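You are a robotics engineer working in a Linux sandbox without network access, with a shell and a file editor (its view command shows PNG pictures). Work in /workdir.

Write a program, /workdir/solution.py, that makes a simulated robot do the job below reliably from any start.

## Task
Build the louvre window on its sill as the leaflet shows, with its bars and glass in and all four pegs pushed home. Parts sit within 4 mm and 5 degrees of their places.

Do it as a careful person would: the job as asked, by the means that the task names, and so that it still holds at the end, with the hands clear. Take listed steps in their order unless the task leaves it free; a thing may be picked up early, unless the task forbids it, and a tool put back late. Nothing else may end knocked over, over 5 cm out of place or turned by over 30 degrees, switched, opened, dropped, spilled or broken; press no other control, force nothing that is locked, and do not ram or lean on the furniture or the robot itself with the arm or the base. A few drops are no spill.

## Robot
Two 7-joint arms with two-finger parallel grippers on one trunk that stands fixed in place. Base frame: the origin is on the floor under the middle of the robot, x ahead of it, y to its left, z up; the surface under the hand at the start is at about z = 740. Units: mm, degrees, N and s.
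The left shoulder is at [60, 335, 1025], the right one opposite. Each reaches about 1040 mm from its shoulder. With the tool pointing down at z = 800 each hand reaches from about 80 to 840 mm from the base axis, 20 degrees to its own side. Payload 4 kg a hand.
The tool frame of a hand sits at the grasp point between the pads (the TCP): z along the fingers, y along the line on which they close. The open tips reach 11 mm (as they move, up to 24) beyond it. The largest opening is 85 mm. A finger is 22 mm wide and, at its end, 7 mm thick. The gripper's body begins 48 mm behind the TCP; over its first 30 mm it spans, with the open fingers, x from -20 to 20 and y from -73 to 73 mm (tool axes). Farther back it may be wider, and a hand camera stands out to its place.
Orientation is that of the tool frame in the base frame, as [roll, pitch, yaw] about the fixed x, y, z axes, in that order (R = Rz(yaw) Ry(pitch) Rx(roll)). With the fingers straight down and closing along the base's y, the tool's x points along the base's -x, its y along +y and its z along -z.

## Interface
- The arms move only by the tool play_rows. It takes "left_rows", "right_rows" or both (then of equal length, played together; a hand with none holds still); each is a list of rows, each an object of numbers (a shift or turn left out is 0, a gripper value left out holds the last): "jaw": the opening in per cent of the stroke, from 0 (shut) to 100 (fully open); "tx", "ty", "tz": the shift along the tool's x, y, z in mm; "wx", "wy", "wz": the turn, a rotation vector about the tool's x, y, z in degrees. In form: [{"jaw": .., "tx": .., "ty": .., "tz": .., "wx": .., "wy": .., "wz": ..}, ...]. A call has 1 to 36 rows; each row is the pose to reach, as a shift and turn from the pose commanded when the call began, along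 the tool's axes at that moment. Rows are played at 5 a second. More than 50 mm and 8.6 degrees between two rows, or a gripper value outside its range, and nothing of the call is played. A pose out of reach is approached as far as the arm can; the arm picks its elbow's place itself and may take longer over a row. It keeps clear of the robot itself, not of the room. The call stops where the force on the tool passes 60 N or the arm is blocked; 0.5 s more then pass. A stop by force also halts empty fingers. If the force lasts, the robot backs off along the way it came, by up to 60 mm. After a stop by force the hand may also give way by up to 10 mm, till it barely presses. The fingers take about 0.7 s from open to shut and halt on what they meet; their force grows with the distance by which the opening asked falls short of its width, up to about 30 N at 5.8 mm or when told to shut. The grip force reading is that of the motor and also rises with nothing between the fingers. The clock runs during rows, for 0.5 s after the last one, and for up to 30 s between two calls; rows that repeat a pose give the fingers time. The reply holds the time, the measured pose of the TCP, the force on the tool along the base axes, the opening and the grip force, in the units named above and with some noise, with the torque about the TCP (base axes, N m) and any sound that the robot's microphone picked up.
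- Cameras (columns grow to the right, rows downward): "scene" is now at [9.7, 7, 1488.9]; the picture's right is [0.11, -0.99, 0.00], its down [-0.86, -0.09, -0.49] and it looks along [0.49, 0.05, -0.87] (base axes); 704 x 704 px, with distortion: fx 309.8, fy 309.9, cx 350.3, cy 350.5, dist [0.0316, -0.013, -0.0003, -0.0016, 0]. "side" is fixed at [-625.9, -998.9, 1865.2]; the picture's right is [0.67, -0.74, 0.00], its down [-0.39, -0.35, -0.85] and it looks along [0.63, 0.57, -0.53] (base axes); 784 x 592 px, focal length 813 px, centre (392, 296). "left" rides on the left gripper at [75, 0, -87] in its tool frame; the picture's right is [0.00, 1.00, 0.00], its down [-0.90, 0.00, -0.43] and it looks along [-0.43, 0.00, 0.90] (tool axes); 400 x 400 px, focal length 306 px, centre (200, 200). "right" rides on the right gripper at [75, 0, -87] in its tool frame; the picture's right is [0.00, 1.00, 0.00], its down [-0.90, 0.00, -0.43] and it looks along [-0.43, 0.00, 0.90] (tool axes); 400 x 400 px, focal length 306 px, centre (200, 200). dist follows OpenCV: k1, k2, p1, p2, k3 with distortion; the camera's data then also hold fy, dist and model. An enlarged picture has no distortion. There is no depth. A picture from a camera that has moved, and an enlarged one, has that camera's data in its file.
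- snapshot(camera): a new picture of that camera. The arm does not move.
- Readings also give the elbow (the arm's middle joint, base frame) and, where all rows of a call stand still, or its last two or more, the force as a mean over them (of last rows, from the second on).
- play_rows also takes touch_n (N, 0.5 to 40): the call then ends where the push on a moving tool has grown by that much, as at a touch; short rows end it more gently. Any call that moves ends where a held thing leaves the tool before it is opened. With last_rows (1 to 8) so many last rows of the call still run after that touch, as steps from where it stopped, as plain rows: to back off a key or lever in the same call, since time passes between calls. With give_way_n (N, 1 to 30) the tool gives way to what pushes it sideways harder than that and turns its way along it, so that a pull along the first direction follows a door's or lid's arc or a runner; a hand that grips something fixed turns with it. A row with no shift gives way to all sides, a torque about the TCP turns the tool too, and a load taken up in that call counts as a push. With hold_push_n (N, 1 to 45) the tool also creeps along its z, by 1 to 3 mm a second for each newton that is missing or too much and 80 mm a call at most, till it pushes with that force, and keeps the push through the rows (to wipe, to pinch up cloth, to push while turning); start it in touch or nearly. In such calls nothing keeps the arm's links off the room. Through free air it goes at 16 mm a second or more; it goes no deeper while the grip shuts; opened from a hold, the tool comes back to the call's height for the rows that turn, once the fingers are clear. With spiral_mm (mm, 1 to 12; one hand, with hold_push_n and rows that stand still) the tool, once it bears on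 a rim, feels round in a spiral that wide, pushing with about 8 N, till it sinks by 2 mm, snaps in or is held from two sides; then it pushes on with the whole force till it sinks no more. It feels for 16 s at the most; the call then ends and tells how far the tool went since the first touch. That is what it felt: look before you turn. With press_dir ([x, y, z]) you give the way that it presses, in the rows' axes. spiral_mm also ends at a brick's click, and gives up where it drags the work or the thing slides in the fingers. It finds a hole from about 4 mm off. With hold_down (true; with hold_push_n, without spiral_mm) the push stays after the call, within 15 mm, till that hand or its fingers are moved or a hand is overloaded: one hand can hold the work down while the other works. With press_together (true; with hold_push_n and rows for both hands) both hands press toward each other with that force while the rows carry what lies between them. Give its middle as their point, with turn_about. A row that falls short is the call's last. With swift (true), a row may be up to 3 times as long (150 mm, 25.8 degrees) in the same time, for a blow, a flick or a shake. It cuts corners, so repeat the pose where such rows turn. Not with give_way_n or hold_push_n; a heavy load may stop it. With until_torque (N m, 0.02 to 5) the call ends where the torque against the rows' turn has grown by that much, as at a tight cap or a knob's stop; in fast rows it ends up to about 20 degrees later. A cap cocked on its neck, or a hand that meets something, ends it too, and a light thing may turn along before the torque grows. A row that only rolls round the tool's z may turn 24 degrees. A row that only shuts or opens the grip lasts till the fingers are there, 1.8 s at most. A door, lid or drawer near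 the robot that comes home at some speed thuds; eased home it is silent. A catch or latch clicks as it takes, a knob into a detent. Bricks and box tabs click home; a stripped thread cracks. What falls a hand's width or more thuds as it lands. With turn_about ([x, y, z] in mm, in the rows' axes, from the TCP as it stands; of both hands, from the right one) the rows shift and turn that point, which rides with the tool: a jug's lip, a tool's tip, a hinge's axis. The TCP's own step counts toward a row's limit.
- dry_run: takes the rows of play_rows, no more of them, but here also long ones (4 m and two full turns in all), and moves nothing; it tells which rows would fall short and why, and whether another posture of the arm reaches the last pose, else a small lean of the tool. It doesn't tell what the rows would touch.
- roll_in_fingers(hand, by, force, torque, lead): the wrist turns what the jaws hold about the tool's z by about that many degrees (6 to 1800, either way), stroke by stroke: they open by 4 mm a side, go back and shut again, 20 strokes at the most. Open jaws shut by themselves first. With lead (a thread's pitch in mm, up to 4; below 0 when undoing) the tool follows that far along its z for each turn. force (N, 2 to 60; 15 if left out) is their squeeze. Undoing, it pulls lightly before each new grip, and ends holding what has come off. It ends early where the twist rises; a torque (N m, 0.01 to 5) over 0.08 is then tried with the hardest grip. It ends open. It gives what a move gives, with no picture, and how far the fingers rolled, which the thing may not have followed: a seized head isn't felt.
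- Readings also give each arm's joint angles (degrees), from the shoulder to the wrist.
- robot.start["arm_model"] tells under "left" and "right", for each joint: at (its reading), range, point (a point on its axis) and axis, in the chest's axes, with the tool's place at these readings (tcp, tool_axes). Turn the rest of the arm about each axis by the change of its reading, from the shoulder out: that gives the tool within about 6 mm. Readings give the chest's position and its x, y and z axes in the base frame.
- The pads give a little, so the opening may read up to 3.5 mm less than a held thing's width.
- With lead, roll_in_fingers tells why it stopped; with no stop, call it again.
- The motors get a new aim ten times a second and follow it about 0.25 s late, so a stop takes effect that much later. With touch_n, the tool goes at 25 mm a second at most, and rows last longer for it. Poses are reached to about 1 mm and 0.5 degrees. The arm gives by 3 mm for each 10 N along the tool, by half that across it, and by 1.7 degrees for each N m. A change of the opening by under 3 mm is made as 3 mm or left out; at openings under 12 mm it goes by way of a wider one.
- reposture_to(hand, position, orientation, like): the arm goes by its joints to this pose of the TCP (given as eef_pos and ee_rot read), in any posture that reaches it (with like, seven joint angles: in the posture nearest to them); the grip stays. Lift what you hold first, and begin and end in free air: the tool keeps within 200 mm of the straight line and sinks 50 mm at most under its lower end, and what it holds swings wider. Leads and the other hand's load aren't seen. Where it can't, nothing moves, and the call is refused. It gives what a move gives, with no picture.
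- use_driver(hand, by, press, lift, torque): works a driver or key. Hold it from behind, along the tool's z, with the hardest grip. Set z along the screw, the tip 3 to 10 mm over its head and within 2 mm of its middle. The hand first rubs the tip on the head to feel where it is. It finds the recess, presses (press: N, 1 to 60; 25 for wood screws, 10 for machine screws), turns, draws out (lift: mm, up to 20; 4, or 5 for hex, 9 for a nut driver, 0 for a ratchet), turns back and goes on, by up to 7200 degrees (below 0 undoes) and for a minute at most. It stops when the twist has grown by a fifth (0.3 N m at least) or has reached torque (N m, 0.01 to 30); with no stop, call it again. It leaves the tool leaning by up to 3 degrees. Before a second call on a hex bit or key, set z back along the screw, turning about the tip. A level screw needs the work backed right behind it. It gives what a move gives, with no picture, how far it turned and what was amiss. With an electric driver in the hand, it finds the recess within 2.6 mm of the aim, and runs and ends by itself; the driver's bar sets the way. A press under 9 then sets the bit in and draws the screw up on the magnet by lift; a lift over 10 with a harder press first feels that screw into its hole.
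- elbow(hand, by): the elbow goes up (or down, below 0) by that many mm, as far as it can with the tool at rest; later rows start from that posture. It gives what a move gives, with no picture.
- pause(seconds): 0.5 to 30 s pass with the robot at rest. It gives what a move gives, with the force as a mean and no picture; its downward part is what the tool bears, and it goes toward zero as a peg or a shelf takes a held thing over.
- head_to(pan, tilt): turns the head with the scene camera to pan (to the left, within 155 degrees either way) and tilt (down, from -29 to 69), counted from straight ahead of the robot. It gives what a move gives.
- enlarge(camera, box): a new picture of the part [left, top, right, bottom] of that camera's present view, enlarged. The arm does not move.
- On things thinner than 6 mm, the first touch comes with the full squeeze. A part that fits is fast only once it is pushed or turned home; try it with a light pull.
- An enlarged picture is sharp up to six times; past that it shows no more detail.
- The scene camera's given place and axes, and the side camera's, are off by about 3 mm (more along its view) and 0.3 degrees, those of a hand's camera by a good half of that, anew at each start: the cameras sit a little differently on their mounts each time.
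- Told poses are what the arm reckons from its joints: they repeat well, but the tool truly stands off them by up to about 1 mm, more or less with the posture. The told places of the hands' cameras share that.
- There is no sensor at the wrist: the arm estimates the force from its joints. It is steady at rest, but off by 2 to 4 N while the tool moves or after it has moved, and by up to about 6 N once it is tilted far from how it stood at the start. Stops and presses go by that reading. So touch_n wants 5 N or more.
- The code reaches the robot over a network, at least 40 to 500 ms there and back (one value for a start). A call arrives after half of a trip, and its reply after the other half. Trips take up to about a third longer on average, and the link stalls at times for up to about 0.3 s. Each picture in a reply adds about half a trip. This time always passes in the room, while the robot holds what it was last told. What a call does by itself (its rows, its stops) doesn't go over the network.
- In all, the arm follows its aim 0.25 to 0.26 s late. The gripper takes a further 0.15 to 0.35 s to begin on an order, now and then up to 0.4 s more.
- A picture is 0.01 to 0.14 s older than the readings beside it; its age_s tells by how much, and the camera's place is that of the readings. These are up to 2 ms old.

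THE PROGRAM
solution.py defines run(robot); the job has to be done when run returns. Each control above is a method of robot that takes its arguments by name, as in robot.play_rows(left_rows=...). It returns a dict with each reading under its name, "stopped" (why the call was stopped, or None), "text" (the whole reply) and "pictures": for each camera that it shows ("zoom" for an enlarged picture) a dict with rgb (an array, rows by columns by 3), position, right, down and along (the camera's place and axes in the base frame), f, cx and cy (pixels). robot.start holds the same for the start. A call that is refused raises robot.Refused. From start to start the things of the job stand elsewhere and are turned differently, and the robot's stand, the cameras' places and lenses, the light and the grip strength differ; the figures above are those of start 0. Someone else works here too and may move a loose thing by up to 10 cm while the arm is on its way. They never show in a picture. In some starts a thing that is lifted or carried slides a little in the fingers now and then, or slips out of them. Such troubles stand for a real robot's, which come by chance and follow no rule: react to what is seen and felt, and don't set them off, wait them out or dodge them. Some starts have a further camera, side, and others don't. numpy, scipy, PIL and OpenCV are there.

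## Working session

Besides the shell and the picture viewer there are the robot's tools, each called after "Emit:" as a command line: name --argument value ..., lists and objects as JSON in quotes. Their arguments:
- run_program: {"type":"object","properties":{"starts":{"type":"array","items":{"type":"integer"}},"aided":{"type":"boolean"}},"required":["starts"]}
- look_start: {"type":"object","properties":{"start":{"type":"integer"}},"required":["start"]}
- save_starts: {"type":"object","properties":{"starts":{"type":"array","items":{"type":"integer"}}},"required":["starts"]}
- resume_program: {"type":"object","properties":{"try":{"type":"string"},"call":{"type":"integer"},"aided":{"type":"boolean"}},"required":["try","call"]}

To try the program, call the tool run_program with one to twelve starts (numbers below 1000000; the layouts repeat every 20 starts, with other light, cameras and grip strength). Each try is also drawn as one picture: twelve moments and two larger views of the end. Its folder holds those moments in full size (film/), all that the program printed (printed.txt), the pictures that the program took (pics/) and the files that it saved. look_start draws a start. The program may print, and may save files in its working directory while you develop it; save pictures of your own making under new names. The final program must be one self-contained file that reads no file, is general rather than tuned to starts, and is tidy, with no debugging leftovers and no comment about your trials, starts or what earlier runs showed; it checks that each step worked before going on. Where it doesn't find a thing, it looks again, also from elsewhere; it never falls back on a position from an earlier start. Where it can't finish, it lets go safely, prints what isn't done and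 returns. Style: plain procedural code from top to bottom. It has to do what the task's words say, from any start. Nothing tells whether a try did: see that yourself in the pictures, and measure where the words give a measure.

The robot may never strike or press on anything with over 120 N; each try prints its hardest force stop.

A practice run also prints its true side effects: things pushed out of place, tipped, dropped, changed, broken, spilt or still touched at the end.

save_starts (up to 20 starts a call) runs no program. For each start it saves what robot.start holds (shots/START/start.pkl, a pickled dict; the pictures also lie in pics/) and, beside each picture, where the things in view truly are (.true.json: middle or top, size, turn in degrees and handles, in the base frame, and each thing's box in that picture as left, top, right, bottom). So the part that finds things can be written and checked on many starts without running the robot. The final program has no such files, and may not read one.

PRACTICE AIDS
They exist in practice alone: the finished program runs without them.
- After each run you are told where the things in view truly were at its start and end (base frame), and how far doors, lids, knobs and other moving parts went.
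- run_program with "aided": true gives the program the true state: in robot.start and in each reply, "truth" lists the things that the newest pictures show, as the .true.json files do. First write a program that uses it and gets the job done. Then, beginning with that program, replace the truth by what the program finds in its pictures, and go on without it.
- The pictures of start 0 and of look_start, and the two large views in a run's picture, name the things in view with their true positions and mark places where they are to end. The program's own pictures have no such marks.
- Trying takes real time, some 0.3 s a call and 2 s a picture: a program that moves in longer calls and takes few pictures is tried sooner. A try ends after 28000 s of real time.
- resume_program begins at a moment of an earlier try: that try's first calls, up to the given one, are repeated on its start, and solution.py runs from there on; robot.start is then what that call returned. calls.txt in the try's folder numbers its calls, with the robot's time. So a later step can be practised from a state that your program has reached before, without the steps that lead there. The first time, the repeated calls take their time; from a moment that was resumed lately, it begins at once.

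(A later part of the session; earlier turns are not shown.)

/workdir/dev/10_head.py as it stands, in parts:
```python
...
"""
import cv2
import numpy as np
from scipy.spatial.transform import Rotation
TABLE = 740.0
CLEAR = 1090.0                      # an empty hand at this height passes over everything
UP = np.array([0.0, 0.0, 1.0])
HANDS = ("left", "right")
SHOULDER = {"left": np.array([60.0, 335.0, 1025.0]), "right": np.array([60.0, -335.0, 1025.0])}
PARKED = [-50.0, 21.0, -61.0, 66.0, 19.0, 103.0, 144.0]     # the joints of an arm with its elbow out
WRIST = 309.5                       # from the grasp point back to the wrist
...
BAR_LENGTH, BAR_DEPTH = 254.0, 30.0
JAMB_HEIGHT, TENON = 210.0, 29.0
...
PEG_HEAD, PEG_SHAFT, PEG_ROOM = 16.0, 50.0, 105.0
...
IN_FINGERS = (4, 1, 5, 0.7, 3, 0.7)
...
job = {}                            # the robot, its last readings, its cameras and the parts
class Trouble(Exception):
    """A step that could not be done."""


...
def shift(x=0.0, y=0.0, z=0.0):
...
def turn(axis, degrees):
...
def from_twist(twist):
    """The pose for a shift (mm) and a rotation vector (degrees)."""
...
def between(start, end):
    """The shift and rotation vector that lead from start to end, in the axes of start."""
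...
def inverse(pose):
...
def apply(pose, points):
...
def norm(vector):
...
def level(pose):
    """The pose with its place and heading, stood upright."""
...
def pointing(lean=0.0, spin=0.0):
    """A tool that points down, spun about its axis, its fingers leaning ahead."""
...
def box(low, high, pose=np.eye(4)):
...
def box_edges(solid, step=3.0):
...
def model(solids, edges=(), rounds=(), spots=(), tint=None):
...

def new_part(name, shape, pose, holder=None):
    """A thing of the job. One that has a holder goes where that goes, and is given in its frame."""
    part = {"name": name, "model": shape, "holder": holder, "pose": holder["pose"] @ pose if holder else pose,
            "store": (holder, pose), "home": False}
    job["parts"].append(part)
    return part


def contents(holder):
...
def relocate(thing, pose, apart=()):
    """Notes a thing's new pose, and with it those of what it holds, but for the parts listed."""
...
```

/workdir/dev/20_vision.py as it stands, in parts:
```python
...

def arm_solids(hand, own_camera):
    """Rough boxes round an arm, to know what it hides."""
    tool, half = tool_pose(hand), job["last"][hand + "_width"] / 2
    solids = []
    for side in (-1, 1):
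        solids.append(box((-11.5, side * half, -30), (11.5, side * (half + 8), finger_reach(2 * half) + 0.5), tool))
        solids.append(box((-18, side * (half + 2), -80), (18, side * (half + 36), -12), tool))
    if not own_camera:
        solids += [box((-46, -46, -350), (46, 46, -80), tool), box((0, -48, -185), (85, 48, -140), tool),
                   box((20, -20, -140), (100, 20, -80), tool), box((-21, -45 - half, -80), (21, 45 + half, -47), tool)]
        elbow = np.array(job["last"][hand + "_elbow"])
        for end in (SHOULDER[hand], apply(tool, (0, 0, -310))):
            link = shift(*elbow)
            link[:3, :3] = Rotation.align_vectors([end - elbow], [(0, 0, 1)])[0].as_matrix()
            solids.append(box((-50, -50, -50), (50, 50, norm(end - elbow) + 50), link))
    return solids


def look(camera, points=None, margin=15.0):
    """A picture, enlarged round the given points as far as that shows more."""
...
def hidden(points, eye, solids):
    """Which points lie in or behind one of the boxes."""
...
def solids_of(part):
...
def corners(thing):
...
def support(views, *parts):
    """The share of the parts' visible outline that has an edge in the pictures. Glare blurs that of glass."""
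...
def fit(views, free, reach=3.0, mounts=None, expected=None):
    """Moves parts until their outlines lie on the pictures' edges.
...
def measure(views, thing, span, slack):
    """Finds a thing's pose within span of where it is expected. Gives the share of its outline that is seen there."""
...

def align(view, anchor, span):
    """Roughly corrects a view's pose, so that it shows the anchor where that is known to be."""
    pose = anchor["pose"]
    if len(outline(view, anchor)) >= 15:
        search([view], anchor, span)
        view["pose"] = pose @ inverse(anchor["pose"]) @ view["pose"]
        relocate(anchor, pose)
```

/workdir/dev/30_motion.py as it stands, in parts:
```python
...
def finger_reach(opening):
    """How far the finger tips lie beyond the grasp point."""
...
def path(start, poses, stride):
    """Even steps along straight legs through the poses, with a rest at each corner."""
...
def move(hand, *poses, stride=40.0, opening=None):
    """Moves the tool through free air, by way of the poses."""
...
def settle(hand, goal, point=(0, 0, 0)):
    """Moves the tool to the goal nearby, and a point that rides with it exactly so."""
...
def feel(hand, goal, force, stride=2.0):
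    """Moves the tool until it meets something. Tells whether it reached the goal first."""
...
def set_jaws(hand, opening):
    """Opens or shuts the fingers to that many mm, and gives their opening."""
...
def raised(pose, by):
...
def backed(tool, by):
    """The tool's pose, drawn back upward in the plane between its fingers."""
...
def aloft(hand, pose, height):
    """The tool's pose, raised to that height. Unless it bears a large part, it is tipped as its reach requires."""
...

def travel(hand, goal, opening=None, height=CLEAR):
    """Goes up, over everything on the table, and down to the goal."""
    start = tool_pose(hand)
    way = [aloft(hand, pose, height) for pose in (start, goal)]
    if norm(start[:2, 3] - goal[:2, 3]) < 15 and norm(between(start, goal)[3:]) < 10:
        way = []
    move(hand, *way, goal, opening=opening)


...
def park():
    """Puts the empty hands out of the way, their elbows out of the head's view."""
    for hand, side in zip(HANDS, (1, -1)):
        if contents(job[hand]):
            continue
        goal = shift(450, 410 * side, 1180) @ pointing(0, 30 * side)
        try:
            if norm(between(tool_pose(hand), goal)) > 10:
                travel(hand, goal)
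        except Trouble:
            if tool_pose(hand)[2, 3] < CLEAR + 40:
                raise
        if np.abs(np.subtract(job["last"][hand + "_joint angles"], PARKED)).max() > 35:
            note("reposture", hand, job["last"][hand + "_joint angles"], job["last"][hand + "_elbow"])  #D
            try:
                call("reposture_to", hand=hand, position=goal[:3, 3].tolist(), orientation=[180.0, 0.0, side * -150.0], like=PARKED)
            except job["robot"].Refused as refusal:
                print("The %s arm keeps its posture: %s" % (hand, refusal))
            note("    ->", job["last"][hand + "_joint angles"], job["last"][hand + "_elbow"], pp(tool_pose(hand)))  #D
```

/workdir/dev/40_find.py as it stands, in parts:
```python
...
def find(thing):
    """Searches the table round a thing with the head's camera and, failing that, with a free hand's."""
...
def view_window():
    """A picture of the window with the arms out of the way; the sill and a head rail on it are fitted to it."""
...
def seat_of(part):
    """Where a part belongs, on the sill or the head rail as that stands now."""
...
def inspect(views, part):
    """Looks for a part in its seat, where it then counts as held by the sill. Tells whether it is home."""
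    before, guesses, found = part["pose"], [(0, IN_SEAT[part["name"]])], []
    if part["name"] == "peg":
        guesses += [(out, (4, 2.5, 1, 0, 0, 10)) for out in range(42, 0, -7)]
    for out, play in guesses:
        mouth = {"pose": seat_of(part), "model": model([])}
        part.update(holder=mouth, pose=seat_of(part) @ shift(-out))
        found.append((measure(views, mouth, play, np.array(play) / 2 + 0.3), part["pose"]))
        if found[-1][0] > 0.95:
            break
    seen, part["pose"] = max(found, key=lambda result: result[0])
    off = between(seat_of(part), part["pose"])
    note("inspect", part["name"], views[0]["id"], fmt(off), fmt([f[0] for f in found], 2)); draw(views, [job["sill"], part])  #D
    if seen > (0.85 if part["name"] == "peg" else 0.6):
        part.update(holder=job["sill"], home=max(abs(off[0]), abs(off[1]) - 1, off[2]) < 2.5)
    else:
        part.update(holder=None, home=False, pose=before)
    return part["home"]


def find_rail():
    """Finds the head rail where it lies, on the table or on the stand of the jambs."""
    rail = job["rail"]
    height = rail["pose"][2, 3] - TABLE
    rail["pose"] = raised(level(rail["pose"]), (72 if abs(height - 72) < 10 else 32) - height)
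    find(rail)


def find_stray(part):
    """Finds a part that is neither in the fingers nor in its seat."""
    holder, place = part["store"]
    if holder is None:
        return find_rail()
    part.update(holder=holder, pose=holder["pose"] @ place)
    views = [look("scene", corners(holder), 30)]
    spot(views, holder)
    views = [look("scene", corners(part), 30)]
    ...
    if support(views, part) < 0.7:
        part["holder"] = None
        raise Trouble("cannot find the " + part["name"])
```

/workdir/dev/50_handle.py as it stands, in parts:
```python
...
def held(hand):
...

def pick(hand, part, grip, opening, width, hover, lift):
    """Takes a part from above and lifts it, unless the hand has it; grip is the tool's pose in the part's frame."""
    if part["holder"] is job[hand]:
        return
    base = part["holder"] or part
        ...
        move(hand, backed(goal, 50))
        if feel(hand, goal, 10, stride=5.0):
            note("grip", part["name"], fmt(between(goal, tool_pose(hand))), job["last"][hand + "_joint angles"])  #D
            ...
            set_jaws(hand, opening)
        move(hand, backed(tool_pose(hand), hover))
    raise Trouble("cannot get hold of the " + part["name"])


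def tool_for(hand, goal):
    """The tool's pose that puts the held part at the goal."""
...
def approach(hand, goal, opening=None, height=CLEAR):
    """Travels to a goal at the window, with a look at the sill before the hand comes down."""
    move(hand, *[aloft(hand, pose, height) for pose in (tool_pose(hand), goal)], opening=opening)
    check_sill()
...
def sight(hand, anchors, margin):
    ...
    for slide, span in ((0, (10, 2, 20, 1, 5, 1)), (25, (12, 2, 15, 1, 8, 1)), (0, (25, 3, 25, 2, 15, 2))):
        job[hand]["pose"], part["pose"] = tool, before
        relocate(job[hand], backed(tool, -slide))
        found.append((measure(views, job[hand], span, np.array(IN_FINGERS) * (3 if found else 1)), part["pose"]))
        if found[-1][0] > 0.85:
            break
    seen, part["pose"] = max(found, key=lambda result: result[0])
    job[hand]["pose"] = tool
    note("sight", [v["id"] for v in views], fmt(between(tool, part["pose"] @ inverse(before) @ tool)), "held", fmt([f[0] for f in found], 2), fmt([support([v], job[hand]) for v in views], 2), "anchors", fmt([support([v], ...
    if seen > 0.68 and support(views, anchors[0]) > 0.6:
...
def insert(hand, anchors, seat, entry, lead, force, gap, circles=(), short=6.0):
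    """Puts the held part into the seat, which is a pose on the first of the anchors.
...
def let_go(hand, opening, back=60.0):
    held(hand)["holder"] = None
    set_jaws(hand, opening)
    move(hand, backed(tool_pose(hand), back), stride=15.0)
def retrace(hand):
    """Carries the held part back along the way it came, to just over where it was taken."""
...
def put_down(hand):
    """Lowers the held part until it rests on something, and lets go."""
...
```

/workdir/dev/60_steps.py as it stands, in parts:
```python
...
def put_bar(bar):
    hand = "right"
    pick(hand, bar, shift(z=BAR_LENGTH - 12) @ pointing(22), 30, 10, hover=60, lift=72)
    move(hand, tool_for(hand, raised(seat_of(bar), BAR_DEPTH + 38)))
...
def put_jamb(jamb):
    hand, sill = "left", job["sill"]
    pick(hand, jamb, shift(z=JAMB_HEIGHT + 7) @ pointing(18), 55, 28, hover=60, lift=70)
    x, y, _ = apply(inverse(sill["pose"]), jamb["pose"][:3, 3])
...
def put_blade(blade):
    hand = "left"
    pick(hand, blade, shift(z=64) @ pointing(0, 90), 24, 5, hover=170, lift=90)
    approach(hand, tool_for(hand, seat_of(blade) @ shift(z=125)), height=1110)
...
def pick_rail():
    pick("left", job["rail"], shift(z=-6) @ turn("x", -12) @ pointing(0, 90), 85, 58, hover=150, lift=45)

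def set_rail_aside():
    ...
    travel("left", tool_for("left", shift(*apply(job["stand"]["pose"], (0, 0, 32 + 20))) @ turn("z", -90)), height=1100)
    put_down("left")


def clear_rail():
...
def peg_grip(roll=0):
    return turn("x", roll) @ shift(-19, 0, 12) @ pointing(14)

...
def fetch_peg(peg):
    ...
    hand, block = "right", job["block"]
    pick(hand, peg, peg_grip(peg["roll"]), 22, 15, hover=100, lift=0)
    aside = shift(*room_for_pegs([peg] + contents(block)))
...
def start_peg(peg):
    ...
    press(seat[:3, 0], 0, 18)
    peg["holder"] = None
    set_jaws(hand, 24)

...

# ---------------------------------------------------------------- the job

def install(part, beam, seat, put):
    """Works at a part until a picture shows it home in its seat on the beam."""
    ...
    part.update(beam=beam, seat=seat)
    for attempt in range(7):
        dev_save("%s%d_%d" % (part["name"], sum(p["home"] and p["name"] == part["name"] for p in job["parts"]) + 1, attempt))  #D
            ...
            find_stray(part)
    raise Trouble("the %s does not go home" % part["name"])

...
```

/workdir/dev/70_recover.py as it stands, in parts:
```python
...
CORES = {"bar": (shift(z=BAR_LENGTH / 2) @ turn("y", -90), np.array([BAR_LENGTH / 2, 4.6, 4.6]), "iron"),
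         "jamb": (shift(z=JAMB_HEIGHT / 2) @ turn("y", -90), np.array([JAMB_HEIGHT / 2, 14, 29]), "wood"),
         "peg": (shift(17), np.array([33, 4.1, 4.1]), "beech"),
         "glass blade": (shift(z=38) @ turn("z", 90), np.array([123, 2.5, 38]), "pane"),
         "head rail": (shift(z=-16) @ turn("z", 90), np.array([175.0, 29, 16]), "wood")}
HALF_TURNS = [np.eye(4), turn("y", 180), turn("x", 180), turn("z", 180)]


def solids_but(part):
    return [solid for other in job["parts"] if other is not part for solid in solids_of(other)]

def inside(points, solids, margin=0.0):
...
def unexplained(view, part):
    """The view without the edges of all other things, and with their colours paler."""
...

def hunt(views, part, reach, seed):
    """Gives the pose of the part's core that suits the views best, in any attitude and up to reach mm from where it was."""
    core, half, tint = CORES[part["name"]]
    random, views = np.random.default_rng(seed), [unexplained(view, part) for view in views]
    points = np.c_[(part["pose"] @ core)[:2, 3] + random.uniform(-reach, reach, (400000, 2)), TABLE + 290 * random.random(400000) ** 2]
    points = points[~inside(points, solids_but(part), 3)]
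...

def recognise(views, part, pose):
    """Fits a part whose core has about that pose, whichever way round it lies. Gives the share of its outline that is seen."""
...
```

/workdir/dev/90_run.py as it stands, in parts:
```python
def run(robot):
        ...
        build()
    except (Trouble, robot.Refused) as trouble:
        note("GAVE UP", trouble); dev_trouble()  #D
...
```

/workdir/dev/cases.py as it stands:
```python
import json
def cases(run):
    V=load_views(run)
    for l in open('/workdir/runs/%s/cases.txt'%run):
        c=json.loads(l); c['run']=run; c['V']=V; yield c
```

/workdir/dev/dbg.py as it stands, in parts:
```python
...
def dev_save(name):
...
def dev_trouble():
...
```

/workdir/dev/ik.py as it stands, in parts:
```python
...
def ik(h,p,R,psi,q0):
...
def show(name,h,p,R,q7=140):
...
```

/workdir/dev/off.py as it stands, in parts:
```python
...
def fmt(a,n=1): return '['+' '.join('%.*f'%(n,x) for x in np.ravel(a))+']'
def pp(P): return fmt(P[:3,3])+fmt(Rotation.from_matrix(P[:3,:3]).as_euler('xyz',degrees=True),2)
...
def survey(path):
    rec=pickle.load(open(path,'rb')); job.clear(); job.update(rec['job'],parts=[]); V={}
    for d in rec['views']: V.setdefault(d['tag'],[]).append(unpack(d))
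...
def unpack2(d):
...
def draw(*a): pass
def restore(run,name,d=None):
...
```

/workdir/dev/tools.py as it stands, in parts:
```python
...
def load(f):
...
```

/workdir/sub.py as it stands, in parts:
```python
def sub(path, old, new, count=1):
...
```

```bash
cd /workdir; python - <<'E'
import sys; sys.path.insert(0,'/workdir')
from sub import *
# ---- head
sub('10_head.py','''HANDS = ("left", "right")
''','''HANDS = ("left", "right")
SIDE = {"left": 1, "right": -1}
''')
sub('10_head.py','''    part = {"name": name, "model": shape, "holder": holder, "pose": holder["pose"] @ pose if holder else pose,
            "store": (holder, pose), "home": False}''','''    part = {"name": name, "model": shape, "holder": holder, "pose": holder["pose"] @ pose if holder else pose,
            "home": False, "astray": False}''')
sub('10_head.py','''def new_part(''','''# For each kind of part: the hand that fits it, that tool's pose in the part's frame, and the width gripped.
GRIPS = {"bar": ("right", shift(z=BAR_LENGTH - 12) @ pointing(22), 10),
         "jamb": ("left", shift(z=JAMB_HEIGHT + 7) @ pointing(18), 28),
         "peg": ("right", shift(-19, 0, 12) @ pointing(14), 15),
         "glass blade": ("left", shift(z=64) @ pointing(0, 90), 5),
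         "head rail": ("left", shift(z=-6) @ turn("x", -12) @ pointing(0, 90), 58)}


def new_part(''')
# ---- vision
between('20_vision.py','def arm_solids(','        elbow = np.array','''def hand_solids(tool, opening):
    """Rough boxes round a hand: six for its fingers, then its body and its camera."""
    half, tip = opening / 2, finger_reach(opening)
    fingers = [box((-wide, side * half, tip - back), (wide, side * (half + thick), tip - front), tool)
               for wide, thick, front, back in ((11.5, 8, 0, 22), (14, 16, 22, 42), (18, 36, 42, 104)) for side in (-1, 1)]
    return fingers + [box((-46, -46, -350), (46, 46, -80), tool), box((-21, -45 - half, -80), (21, 45 + half, -47), tool),
                      box((20, -20, -140), (100, 20, -80), tool), box((0, -48, -185), (85, 48, -140), tool)]


def arm_solids(hand, own_camera):
    """Rough boxes round an arm, to know what it hides."""
    tool = tool_pose(hand)
    solids = hand_solids(tool, job["last"][hand + "_width"])[:6 if own_camera else None]
    if not own_camera:
''')
sub('20_vision.py','''def align(''','''def measure_about(views, part, pivot, span, slack):
    """Measures a part, with the span and the slack given along and about the axes of the pivot."""
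    holder, part["holder"] = part["holder"], {"pose": pivot, "model": model([])}
    seen = measure(views, part["holder"], span, slack)
    part["holder"] = holder
    return seen


def align(''')
# ---- motion
sub('30_motion.py','''                part["holder"] = None
''','''                part.update(holder=None, astray=True)
''')
sub('30_motion.py','def travel(','''def wrist_turn(hand, tools, near=20.0):
    """About how far the last joint is turned at each pose of the tool, and the tool's spin that goes with that."""
    x, y, _ = (tools[..., :3, 3] - SHOULDER[hand]).T
    heading = np.degrees(np.arctan2(y, x))
    spin = np.degrees(np.arctan2(-tools[..., 1, 0] - tools[..., 0, 1], tools[..., 1, 1] - tools[..., 0, 0]))
    joint = (PARKED[6] - SIDE[hand] * (spin - heading) - near + 180) % 360 - 180 + near
    return joint, heading + SIDE[hand] * (PARKED[6] - joint)


def turning(hand, start, end):
    """Poses from start to end, which turn the hand the way round that its last joint can go."""
    spins = wrist_turn(hand, start, job["last"][hand + "_joint angles"][6])[1], wrist_turn(hand, end)[1]
    ends = [np.r_[between(np.eye(4), pose @ inverse(pointing(0, spin))), spin] for pose, spin in zip((start, end), spins)]
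    return [from_twist(step[:6]) @ pointing(0, step[6]) for step in np.linspace(*ends, 2 + int(np.ptp(spins) / 120))]


def travel(''')
sub('30_motion.py','''    way = [aloft(hand, pose, height) for pose in (start, goal)]
''','''    way = turning(hand, aloft(hand, start, height), aloft(hand, goal, height))
''')
sub('30_motion.py','for hand, side in zip(HANDS, (1, -1)):','for hand, side in SIDE.items():')
# ---- find
sub('40_find.py','''        mouth = {"pose": seat_of(part), "model": model([])}
        part.update(holder=mouth, pose=seat_of(part) @ shift(-out))
        found.append((measure(views, mouth, play, np.array(play) / 2 + 0.3), part["pose"]))
''','''        part["pose"] = seat_of(part) @ shift(-out)
        found.append((measure_about(views, part, seat_of(part), play, np.array(play) / 2 + 0.3), part["pose"]))
''')
sub('40_find.py','part.update(holder=job["sill"], home=','part.update(holder=job["sill"], astray=False, home=')
sub('40_find.py','part.update(holder=None, home=False, pose=before)','part.update(holder=None, astray=True, home=False, pose=before)')
between('40_find.py','\n\ndef find_stray',None,'')
# ---- handle
between('50_handle.py','def pick(','    base = ','''def close_on(hand, part, width):
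    """Shuts the fingers. Tells whether they have the part, which then counts as held."""
    note("grip", part["name"], fmt(job["last"][hand + "_force"]), job["last"][hand + "_joint angles"])  #D
    if abs(set_jaws(hand, 0) - width) > 3:
        note("WIDTH", job["last"][hand + "_width"])  #D
        return False
    part["holder"] = job[hand]
    job[hand].update(width=width, trail=[])
    return True


def pick(part, opening, hover, lift, roll=0):
    """Takes a part from above and lifts it, unless its hand has it already."""
    hand, grip, width = GRIPS[part["name"]]
    if part["holder"] is job[hand]:
        return
    grip = turn("x", roll) @ grip
''')
between('50_handle.py','        if feel(hand, goal, 10, stride=5.0):','        move(hand, backed(tool_pose(hand), hover))','''        if feel(hand, goal, 10, stride=5.0) and close_on(hand, part, width):
            if lift:
                move(hand, backed(tool_pose(hand), lift), stride=15.0)
            job[hand]["trail"] = [tool_pose(hand)]
            return
        set_jaws(hand, opening)
''')
sub('50_handle.py','''    move(hand, *[aloft(hand, pose, height) for pose in (tool_pose(hand), goal)], opening=opening)''','''    move(hand, *turning(hand, aloft(hand, tool_pose(hand), height), aloft(hand, goal, height)), opening=opening)''')
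sub('50_handle.py','''        job[hand]["pose"], part["pose"] = tool, before
        relocate(job[hand], backed(tool, -slide))
        found.append((measure(views, job[hand], span, np.array(IN_FINGERS) * (3 if found else 1)), part["pose"]))
''','''        part["pose"] = backed(tool, -slide) @ inverse(tool) @ before
        found.append((measure_about(views, part, tool, span, np.array(IN_FINGERS) * (3 if found else 1)), part["pose"]))
''')
sub('50_handle.py','''    job[hand]["pose"] = tool
''','')
sub('50_handle.py','''    held(hand)["holder"] = None
''','''    """Opens the fingers and draws them back. The part is astray until it has been seen again."""
    held(hand).update(holder=None, astray=True)
''')
# ---- steps
sub('60_steps.py','pick(hand, bar, shift(z=BAR_LENGTH - 12) @ pointing(22), 30, 10, hover=60, lift=72)','pick(bar, opening=30, hover=60, lift=72)')
sub('60_steps.py','pick(hand, jamb, shift(z=JAMB_HEIGHT + 7) @ pointing(18), 55, 28, hover=60, lift=70)','pick(jamb, opening=55, hover=60, lift=70)')
sub('60_steps.py','pick(hand, blade, shift(z=64) @ pointing(0, 90), 24, 5, hover=170, lift=90)','pick(blade, opening=24, hover=170, lift=90)')
sub('60_steps.py','pick("left", job["rail"], shift(z=-6) @ turn("x", -12) @ pointing(0, 90), 85, 58, hover=150, lift=45)','pick(job["rail"], opening=85, hover=150, lift=45)')
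sub('60_steps.py','pick(hand, peg, peg_grip(peg["roll"]), 22, 15, hover=100, lift=0)','pick(peg, opening=22, hover=100, lift=0, roll=peg["roll"])')
sub('60_steps.py','return turn("x", roll) @ shift(-19, 0, 12) @ pointing(14)','return turn("x", roll) @ GRIPS["peg"][1]')
sub('60_steps.py','''    peg["holder"] = None
''','''    peg.update(holder=None, astray=True)
''')
between('40_find.py','def find_rail():',None,'''def find_rail():
    """Finds the head rail where it lies flat, on the table or on the stand of the jambs."""
    rail = job["rail"]
    height = rail["pose"][2, 3] - TABLE
    rail.update(pose=raised(level(rail["pose"]), (72 if height > 52 else 32) - height), astray=True)
    find(rail)
    rail["astray"] = False
''')
sub('60_steps.py','''    put_down("left")
''','''    put_down("left")
    find_rail()
''')
s=open('dev/60_steps.py').read(); i=s.index('\n\n# ---------------------------------------------------------------- the job')
open('dev/60_steps.py','w').write(s[:i]); open('dev/80_job.py','w').write(s[i:])
between('80_job.py','    for attempt in range(7):','    raise Trouble("the %s does not go home"','''    for attempt in range(9):
        dev_save("%s%d_%d" % (part["name"], sum(p["home"] and p["name"] == part["name"] for p in job["parts"]) + 1, attempt))  #D
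        stray = next((other for other in (job["rail"], part) if other["astray"]), None)
        try:
            if stray:
                recover(stray)
            else:
                put(part)
        except Trouble as trouble:
            note("TROUBLE", trouble); dev_trouble()  #D
            print("Looking again, as %s." % trouble)
            park()
            for hand in HANDS:
                if contents(job[hand]):
                    retrace(hand)
        views = view_window()
        released = part["holder"] is job["sill"] or (part["astray"] and not part["holder"])
        if released and inspect(views, part):
            return
''')
# ---- recover
between('70_recover.py','def recognise(',None,'''def recognise(views, part, poses):
    """Fits a part whose core has about one of the poses, whichever way round it lies. Tells whether it is seen there."""
    core, half, _ = CORES[part["name"]]
    found = []
    for pose in poses:
        for flip in HALF_TURNS[:2 if half[1] == half[2] else 4]:
            part["pose"] = pose @ flip @ inverse(core)
            measure_about(views, part, pose, (16, 3, 3, 6, 2, 2), (8, 4, 4, 8, 4, 4))
            found.append((np.mean(sorted(support([view], part) for view in views)[1:]), part["pose"]))
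    seen, part["pose"] = max(found, key=lambda result: result[0])
    note("recognise", pp(part["pose"] @ core), fmt([f[0] for f in found], 2), fmt([support([v], part) for v in views], 2)); draw(views, [part])  #D
    return seen > (0.9 if part["name"] == "peg" else 0.78)


def look_round(point, radius):
    """Views of a place on the table, from the head and from three sides with the nearer hand."""
    park()
    views = [look("scene", point, radius)]
    hand = "left" if point[1] > 0 else "right"
    for ahead, aside, spin in ((0, 110, 0), (110, 0, 90), (-100, 0, 90)):
        x, y = np.clip(point[0] + ahead, 300, 680), point[1] + aside * SIDE[hand]
        travel(hand, aloft(hand, shift(x, y) @ pointing(0, spin * SIDE[hand]), CLEAR + 20), opening=85)
        views.append(look(hand, point, radius))
    return views


def locate(part):
    """Finds a part that lies about, searching ever farther from where it was lost. Gives the views that show it."""
    core, half, _ = CORES[part["name"]]
    last = part["pose"]
    for aside, reach in ((0, 220), (0, 400), (250, 300), (-250, 300)):
        point = np.r_[(last @ core)[:2, 3] + (0, aside), TABLE + 40]
        views = [unexplained(view, part) for view in look_round(point, reach)]
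        point = hunt(views, part, point, reach)[:3, 3]
        views = look_round(point, half[0] + 40)
        poses = [hunt(shown, part, point, half[0] / 2 + 10) for shown in ([unexplained(view, part) for view in views], views)]
        if recognise(views, part, poses):
            return views
    part["pose"] = last
    raise Lost("cannot find the " + part["name"])


def grips_on(part, hand):
    """The ways in which a hand may take a part, with their costs: round its middle, or as it is held for fitting.

    Each of the latter comes with the turn that leaves the part's shape as it is and makes the grip the usual one.
    """
    core, half, _ = CORES[part["name"]]
    fitter, usual, width = GRIPS[part["name"]]
    rolls = range(0, 360, 15 if half[1] == half[2] else 90)
    grips = []
    for roll, along, depth, lean, spin in itertools.product(rolls, np.linspace(-1, 1, 11) * min(50, 0.65 * half[0]),
                                                            (28, 20, 14, 9, 7, 4), (0, -25, 25), (0, 180)):
        across, deep = half[1:] if roll % 180 == 0 else half[:0:-1]
        if min(1.4 * deep, 12) < depth < 2 * deep + 12:
            tips = turn("x", roll) @ shift(along, 0, deep - depth + 11 * np.sin(np.radians(abs(lean))))
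            in_the_way = abs(along - (inverse(core) @ usual)[0, 3]) < 38
            grips.append({"tool": core @ tips @ pointing(lean, spin) @ shift(z=-finger_reach(2 * across)), "width": 2 * across,
                          "cost": 100 + 40 * (hand == fitter) + 40 * in_the_way + abs(lean) / 2 + 100 / depth, "turn": None})
    alike = {"bar": [turn("x", roll) @ flip for roll in rolls for flip in HALF_TURNS[:2]],
             "peg": [turn("x", roll) for roll in rolls], "glass blade": HALF_TURNS}.get(part["name"], HALF_TURNS[:1])
    for same, higher in itertools.product(alike if hand == fitter else [], (0, 6)):
        same = core @ same @ inverse(core)
        grips.append({"tool": same @ raised(usual, higher), "width": width, "cost": higher, "turn": same})
    return grips


def awkwardness(hand, tools, liked):
    """How hard each pose of the tool is for the arm: its reach, the bend and turn of its wrist, the way that it points."""
    way = tools[:, :3, 2]
    arm = tools[:, :3, 3] - WRIST * way - SHOULDER[hand]
    reach = norm(arm)
    bend = np.degrees(np.arccos((arm * way).sum(1) / reach)) - np.interp(reach, (250, 500, 660, 730), (96, 57, 30, 8))
    slant = np.degrees(np.arccos(np.clip(way @ liked / norm(liked), -1, 1)))
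    excess = [reach - 680, 280 - reach, 3 * (bend - 105), 2 * (np.abs(wrist_turn(hand, tools)[0] - 20) - 155), 3 * (slant - 50)]
    return slant / 2 + 4 * np.maximum(excess, 0).sum(0)


def clash(solids, way, others):
    """Whether boxes that arrive along the way meet the other boxes."""
    def points(boxes):
        return np.vstack([apply(pose, CUBE * half) for pose, half in boxes])
    others = [(pose, half - 1.5) for pose, half in others]
    return hidden(points(solids), -1e6 * way, others).any() or hidden(points(others), 1e6 * way, solids).any()


def rank_grips(part, hand, poses, cost_of):
    """The hand's grips on the part, each with the one of the part's poses that suits it best, as (cost, hand, grip, pose)."""
    middles = (poses @ CORES[part["name"]][0])[:, :2, 3]
    ranked = []
    for grip in grips_on(part, hand):
        tools = poses @ grip["tool"]
        lever = norm(tools[:, :2, 3] - middles)
        costs = grip["cost"] + cost_of(tools @ shift(z=-HOVER)) + lever / 4 + 10 * np.maximum(lever - 65, 0)
        ranked.append((costs.min(), hand, grip, poses[costs.argmin()]))
    return [choice for choice in ranked if choice[0] < 350]


def open_hand(part, grip, aside=0.0, back=0.0):
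    """The boxes round the open hand at a grip, its finger tips as far ahead as when it has shut."""
    opening = min(grip["width"] + 14, 85)
    ahead = finger_reach(grip["width"]) - finger_reach(opening)
    return hand_solids(part["pose"] @ grip["tool"] @ shift(0, aside, ahead - back), opening)


def plan_fetch(part):
    """The hand and grip for a part that lies about, and how far a finger must first shove a neighbour aside."""
    others = solids_but(part) + [box((0, -900, 0), (1200, 900, TABLE)), box((150, -230, -40), (300, 230, 260), job["sill"]["pose"])]
    choices = []
    for hand in HANDS:
        def cost_of(tools):
            return awkwardness(hand, np.array([tools[0], raised(tools[0], max(CLEAR - 20 - tools[0, 2, 3], 0))]), -UP).max(keepdims=True)
        for cost, _, grip, _ in rank_grips(part, hand, part["pose"][None], cost_of):
            shoves = (0, -8, 8, -16, 16, -24, 24) if np.ptp(corners(part)[:, 2]) < 22 else (0,)
            choices += [(cost + 60 * bool(aside) + abs(aside), hand, grip, aside) for aside in shoves]
    for cost, hand, grip, aside in sorted(choices, key=lambda choice: choice[0])[:4000]:
        way = (part["pose"] @ grip["tool"])[:3, 2]
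        if not (clash(open_hand(part, grip, aside), way, others) or clash(open_hand(part, grip), way, solids_of(part))
                or clash(open_hand(part, grip, aside, HOVER), -UP, others + solids_of(part))):
            note("plan", hand, "%.0f" % cost, grip["turn"] is not None, aside, grip["width"], pp(part["pose"] @ grip["tool"]))  #D
            return hand, grip, aside
    raise Lost("no hand can get at the " + part["name"])


def plan_passing(giver, taker):
    """The taker's grip on the part that the giver holds, and the part's pose for that."""
    part = held(giver)
    poses = np.tile(shift(*MEETING), (6000, 1, 1))
    poses[:, :3, :3] = Rotation.random(len(poses), job["random"]).as_matrix()
    poses = poses @ inverse(CORES[part["name"]][0])
    costs = awkwardness(giver, tool_for(giver, poses), np.array([0.3, -0.8 * SIDE[giver], -0.5]))
    poses, costs = poses[costs < 30], costs[costs < 30]
    choices = rank_grips(part, taker, poses, lambda tools: costs + awkwardness(taker, tools, np.array([0.3, -0.7 * SIDE[taker], -0.7])))
    others = [(pose, half + 4) for pose, half in hand_solids(tool_pose(giver), job[giver]["width"] + 14)] + solids_of(part)
    for cost, _, grip, pose in sorted(choices, key=lambda choice: choice[0]):
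        inward = (part["pose"] @ inverse(pose))[:3, 1] * SIDE[giver]
        if not (clash(open_hand(part, grip), (part["pose"] @ grip["tool"])[:3, 2], others)
                or clash(open_hand(part, grip, 0, HOVER), inward, others)):
            note("pass", taker, "%.0f" % cost, grip["turn"] is not None, grip["width"], pp(tool_for(giver, pose)), pp(pose @ grip["tool"]))  #D
            return grip, pose
    raise Trouble("the other hand cannot get at the " + part["name"])


def seize(hand, part, grip, aside=0.0):
    """Goes in along the fingers and takes the part."""
    start, goal = tool_pose(hand), part["pose"] @ grip["tool"]
    settle(hand, goal @ shift(0, aside, 10 - HOVER))
    if aside and feel(hand, goal @ shift(0, aside, -16), 8, stride=4.0):
        move(hand, goal @ shift(0, -3 * np.sign(aside), -16), goal @ shift(z=-16), stride=3.0)
    feel(hand, goal, 8, stride=4.0)
    note("seize", fmt(between(goal, tool_pose(hand))))  #D
    if not (norm(between(goal, tool_pose(hand))) < 5 and close_on(hand, part, grip["width"])):
        set_jaws(hand, grip["width"] + 14)
        move(hand, start, stride=15.0)
        raise Trouble("cannot get hold of the " + part["name"])
    if grip["turn"] is not None:
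        part.update(pose=part["pose"] @ grip["turn"], astray=False)


def fetch_stray(part):
    """Takes up a part that lies about, with whichever hand and grip can get at it."""
    views = locate(part)
    hand, grip, aside = plan_fetch(part)
    park()
    travel(hand, part["pose"] @ grip["tool"] @ shift(0, aside, -HOVER), grip["width"] + 14)
    views.append(look(hand))
    fit(views, [(part, (2, 2, 2, 2, 2, 2))])
    note("near", fmt([support([v], part) for v in views], 2)); draw(views[-1:], [part])  #D
    seize(hand, part, grip, aside)
    if part["name"] == "peg":
        sunk = inside(apply(part["pose"], np.outer(range(PEG_SHAFT), (1, 0, 0))), solids_but(part)).sum()
        move(hand, tool_for(hand, part["pose"] @ shift(-sunk - 4 if sunk else 0)), stride=6.0)
    move(hand, backed(tool_pose(hand), 85), stride=10.0)
    job[hand]["trail"] = [tool_pose(hand)]


def pass_over(part):
    """Passes the held part to the other hand."""
    giver, taker = HANDS if part["holder"] is job["left"] else HANDS[::-1]
    grip, pose = plan_passing(giver, taker)
    over = shift(*MEETING - (part["pose"] @ CORES[part["name"]][0])[:3, 3]) @ tool_pose(giver)
    move(giver, raised(tool_pose(giver), max(CLEAR - 60 - corners(part)[:, 2].min(), 0)),
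         *turning(giver, over, tool_for(giver, pose)), stride=25.0)
    hover = part["pose"] @ grip["tool"] @ shift(z=-HOVER)
    move(taker, *turning(taker, tool_pose(taker), shift(y=220 * SIDE[taker]) @ hover), hover, stride=25.0, opening=grip["width"] + 14)
    views, before = [look(taker), look("scene", corners(part), 40)], part["pose"]
    for span in ((10, 4, 10, 6, 10, 4), (25, 4, 20, 6, 90, 4)):
        part["pose"] = before
        seen = measure_about(views, part, tool_pose(giver), span, np.array(span) / 2)
        note("offered", fmt(between(before, part["pose"])), fmt([support([v], part) for v in views], 2), job["last"][giver + "_joint angles"]); draw(views, [part])  #D
        if seen > 0.72:
            break
    else:
        part["pose"] = before
        raise Trouble("the %s is not to be seen in the fingers" % part["name"])
    seize(taker, part, grip)
    set_jaws(giver, job[giver]["width"] + 14)
    away = tool_pose(giver) @ shift(z=-HOVER)
    move(giver, away, shift(y=200 * SIDE[giver]) @ away, stride=20.0)
    park()
    job[taker]["trail"] = [tool_pose(taker)]


def recover(part):
    """Brings a part that is astray into the usual grip of its hand, and holds it upright."""
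    if part["holder"] is None:
        fetch_stray(part)
    for _ in range(3):
        if part["astray"]:
            pass_over(part)
    if not part["astray"]:
        hand, usual, _ = GRIPS[part["name"]]
        x, y, z = tool_pose(hand)[:3, 3]
        if part["name"] in ("bar", "jamb") or z > CLEAR:
            move(hand, *turning(hand, tool_pose(hand), shift(x, y, z) @ shift(*-usual[:3, 3]) @ usual))
            job[hand]["trail"] = [tool_pose(hand)]
''')
sub('70_recover.py','''def hunt(views, part, reach, seed):
    """Gives the pose of the part's core that suits the views best, in any attitude and up to reach mm from where it was."""
    core, half, tint = CORES[part["name"]]
    random, views = np.random.default_rng(seed), [unexplained(view, part) for view in views]
    points = np.c_[(part["pose"] @ core)[:2, 3] + random''','''def hunt(views, part, point, reach):
    """Gives the pose of the part's core that suits the views best, in any attitude and up to reach mm beside the point."""
    _, half, tint = CORES[part["name"]]
    random = job["random"]
    points = np.c_[point[:2] + random''')
sub('70_recover.py','''turn("z", 180)]
''','''turn("z", 180)]
CUBE = box_edges(box((-1, -1, -1), (1, 1, 1)), 0.08)[:, :3]
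MEETING = np.array([370.0, 0.0, 1150.0])    # where a part goes from hand to hand
HOVER = 60.0
''')
sub('10_head.py','import cv2\n','import itertools\n\nimport cv2\n')
sub('10_head.py','''    """A step that could not be done."""
''','''    """A step that did not work, and may be tried again."""


class Lost(Exception):
    """A part that cannot be got back."""
''')
sub('90_run.py','parts=[])','parts=[], random=np.random.default_rng(0))')
sub('90_run.py','except (Trouble, robot.Refused)','except (Trouble, Lost, robot.Refused)')
E
./build.sh
cat > dev/t21.py <<'E'
exec(open('/workdir/dev/off.py').read()); exec(open('/workdir/dev/cases.py').read())
import ik,os
LOG=[]
def note(*a): LOG.append(' '.join(map(str,a)))
TP={}
def tool_pose(h): return TP[h]
for r in map(int,sys.argv[1].split(',')):
    for c in cases('039_start%d'%r):
        t=c['truth']
        if t['centre'][2]<700 or (len(sys.argv)>2 and c['name'] not in sys.argv[2]) or (r,c['n']) in((42,2),(42,4),(42,10),(44,1),(44,2),(44,4),(42,8),(44,8),(54,8)): continue
        restore(c['run'],'drop%d'%c['n']); part=job['parts'][c['part']]; part['holder']=None; job['random']=np.random.default_rng(0)
        f='/tmp/pose_%d_%d.npy'%(r,c['n'])
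        if os.path.exists(f): part['pose']=np.load(f)
        else:
            views=[unpack2(c['V'][i]) for i in c['views']]; half=CORES[part['name']][1]
            recognise(views,part,[hunt(s,part,np.array(t['centre']),half[0]/2+10) for s in([unexplained(v,part) for v in views],views)]); np.save(f,part['pose'])
        t0=time.time(); print(r,c['n'],c['name'],t['centre'],t['tilt'],end=': ')
        try:
            hand,grip,aside=plan_fetch(part); print(LOG[-1],'%.0fs'%(time.time()-t0))
            for _ in range(3):
                if grip['turn'] is not None: break
                part['holder']=job[hand]; TP[hand]=part['pose']@grip['tool']; job[hand]['width']=grip['width']; g0=grip; giver=hand
                hand=HANDS[hand=='left']; t0=time.time(); grip,part['pose']=plan_passing(giver,hand); print('     ',LOG[-1],'%.0fs'%(time.time()-t0))
                if os.environ.get('IK'):
                    for h,g in((giver,g0),(hand,grip)):
                        T=part['pose']@g['tool']; j=wrist_turn(h,T)[0]; ik.show('         %s j7~%d'%(h,j),h,T[:3,3],T[:3,:3],j)
        except (Lost,Trouble) as e: print(e,'%.0fs'%(time.time()-t0))
        sys.stdout.flush()
E
(timeout 560 python dev/t21.py 42,44,54 > /tmp/o1 2>&1 &  timeout 560 python dev/t21.py 48 > /tmp/o2 2>&1; wait); cat /tmp/o1 /tmp/o2 | sed -E 's/\.[0-9]+//g' | cut -c1-160
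```

```text
1741 solution.py
42 1 bar [548, 143, 785] 90: plan left 212 False 8 9 [555 153 807][164 -24 -85] 30s
      pass right 17 True 10 [360 19 1164][170 54 105] [367 -22 1262][176 32 -112] 3s
42 3 jamb [439, -121, 874] 0: plan left 9 True 0 28 [441 -128 985][-179 17 -174] 0s
42 6 peg [484, -273, 746] 86: plan right 161 False 0 8 [491 -280 769][-176 -14 135] 4s
      pass left 167 False 8 [360 -15 1157][-144 -47 19] [383 13 1177][140 -29 -4] 23s
      pass right 153 False 8 [382 18 1175][127 -33 0] [364 -6 1152][160 45 -150] 3s
      pass left 168 False 8 [365 -7 1150][142 50 -154] [380 14 1178][143 -32 2] 20s
42 9 glass blade [551, 244, 791] 88: plan left 160 False 0 76 [589 252 797][178 -6 13] 0s
      pass right 118 False 5 [332 -4 1135][-126 22 -170] [399 -15 1190][143 22 -170] 0s
      pass left 48 True 5 [407 -34 1163][74 31 176] [367 25 1155][105 -31 -3] 0s
44 3 jamb [576, -65, 810] 90: plan right 112 False 0 28 [554 -66 847][179 0 166] 1s
      pass left 50 True 28 [333 -22 1147][-129 55 -105] [386 60 1242][-154 -4 -152] 0s
44 6 peg [491, -126, 746] 86: plan right 20 True 0 15 [457 -114 767][-173 8 166] 3s
44 9 head rail [373, -5, 769] 90: plan right 114 False 0 32 [367 35 793][179 -0 97] 0s
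      pass left 9 True 58 [330 -23 1143][127 28 -173] [365 5 1157][-145 19 178] 0s
54 1 bar [545, -73, 785] 90: plan right 152 False 0 9 [545 -73 804][-179 0 48] 11s
      pass left 118 False 9 [363 -16 1157][-116 -31 -7] [401 1 1176][138 -31 -7] 2s
      pass right 20 True 10 [364 25 1118][159 62 95] [375 -53 1251][152 35 -152] 2s
54 2 bar [434, 62, 745] 90: plan left 196 False -16 9 [429 40 766][-172 0 -89] 22s
      pass right 18 True 10 [361 25 1140][166 62 97] [377 -51 1252][151 32 -156] 3s
54 3 jamb [455, -78, 874] 0: plan left 9 True 0 28 [456 -85 984][179 17 -179] 0s
54 4 peg [430, -176, 786] 86: plan right 12 True 0 15 [396 -176 802][-173 3 -177] 3s
54 6 peg [376, -347, 746] 86: plan right 90 True -8 15 [343 -334 767][-166 7 168] 3s
54 9 glass blade [474, 79, 774] 29: no hand can get at the glass blade 5s
54 10 head rail [393, 42, 756] 0: plan right 114 False 0 58 [393 1 762][-179 0 90] 0s
      pass left 38 True 58 [390 -14 1118][98 -54 161] [371 9 1149][97 54 2] 0s
48 1 bar [513, -39, 784] 89: plan left 114 False 0 9 [512 -39 803][-174 0 -98] 2s
      pass right 19 True 10 [365 17 1157][-160 -67 -97] [364 -43 1256][167 41 -129] 3s
48 2 bar [477, -38, 745] 90: plan left 112 False 0 9 [477 -38 765][178 -0 -80] 3s
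      pass right 19 True 10 [365 18 1155][-140 -66 -116] [349 -40 1255][-174 44 -104] 3s
48 3 jamb [386, -197, 770] 90: plan right 113 False 0 28 [389 -176 808][178 0 59] 1s
      pass left 50 True 28 [332 -19 1139][-126 68 -105] [381 40 1254][-162 4 -155] 1s
48 4 peg [566, -324, 746] 86: plan right 108 True 8 15 [554 -357 768][-174 8 -104] 3s
48 6 peg [531, -231, 786] 86: plan right 19 True 0 15 [498 -223 807][-175 8 169] 3s
48 7 peg [537, -377, 746] 86: plan right 155 False 0 8 [532 -375 765][-174 -2 -47] 3s
      pass left 167 False 8 [360 -16 1155][-131 -48 10] [384 11 1177][139 -31 -13] 21s
      pass right 152 False 8 [385 18 1172][130 -21 4] [365 -7 1153][-150 -36 27] 3s
      pass left 166 False 8 [364 -6 1151][-140 -45 14] [384 12 1177][142 -27 -6] 20s
48 8 glass blade [538, 431, 801] 34: plan left 174 False 0 5 [496 449 834][-144 -0 -172] 0s
      pass right 121 False 76 [323 34 1150][-125 31 -179] [403 -1 1172][144 31 -179] 0s
      pass left 159 False 5 [336 4 1127][-128 -35 -10] [390 17 1194][141 -35 -10] 0s
      pass right 124 False 76 [397 31 1181][120 -23 3] [332 -3 1135][-149 -23 3] 0s
48 9 glass blade [458, 30, 752] 90: plan right 135 False 0 76 [457 -10 765][-179 0 90] 1s
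      pass left 157 False 5 [329 -2 1140][-124 -24 -10] [398 14 1191][145 -24 -10] 0s
      pass right 121 False 76 [395 29 1185][122 -27 3] [333 -3 1133][-147 -27 3] 0s
      pass left 159 False 5 [332 6 1136][-121 -21 -13] [400 11 1191][-148 21 166] 1s
48 10 head rail [423, 106, 764] 172: plan right 118 False 0 58 [426 65 771][171 0 95] 0s
      pass left 155 False 32 [331 -1 1136][-126 -25 -5] [399 11 1184][143 -25 -5] 0s
      pass right 118 False 58 [325 15 1149][-128 20 -175] [405 -1 1169][141 20 -175] 0s
      pass left 39 True 58 [340 -8 1176][-81 42 3] [370 9 1151][109 39 18] 0s
```

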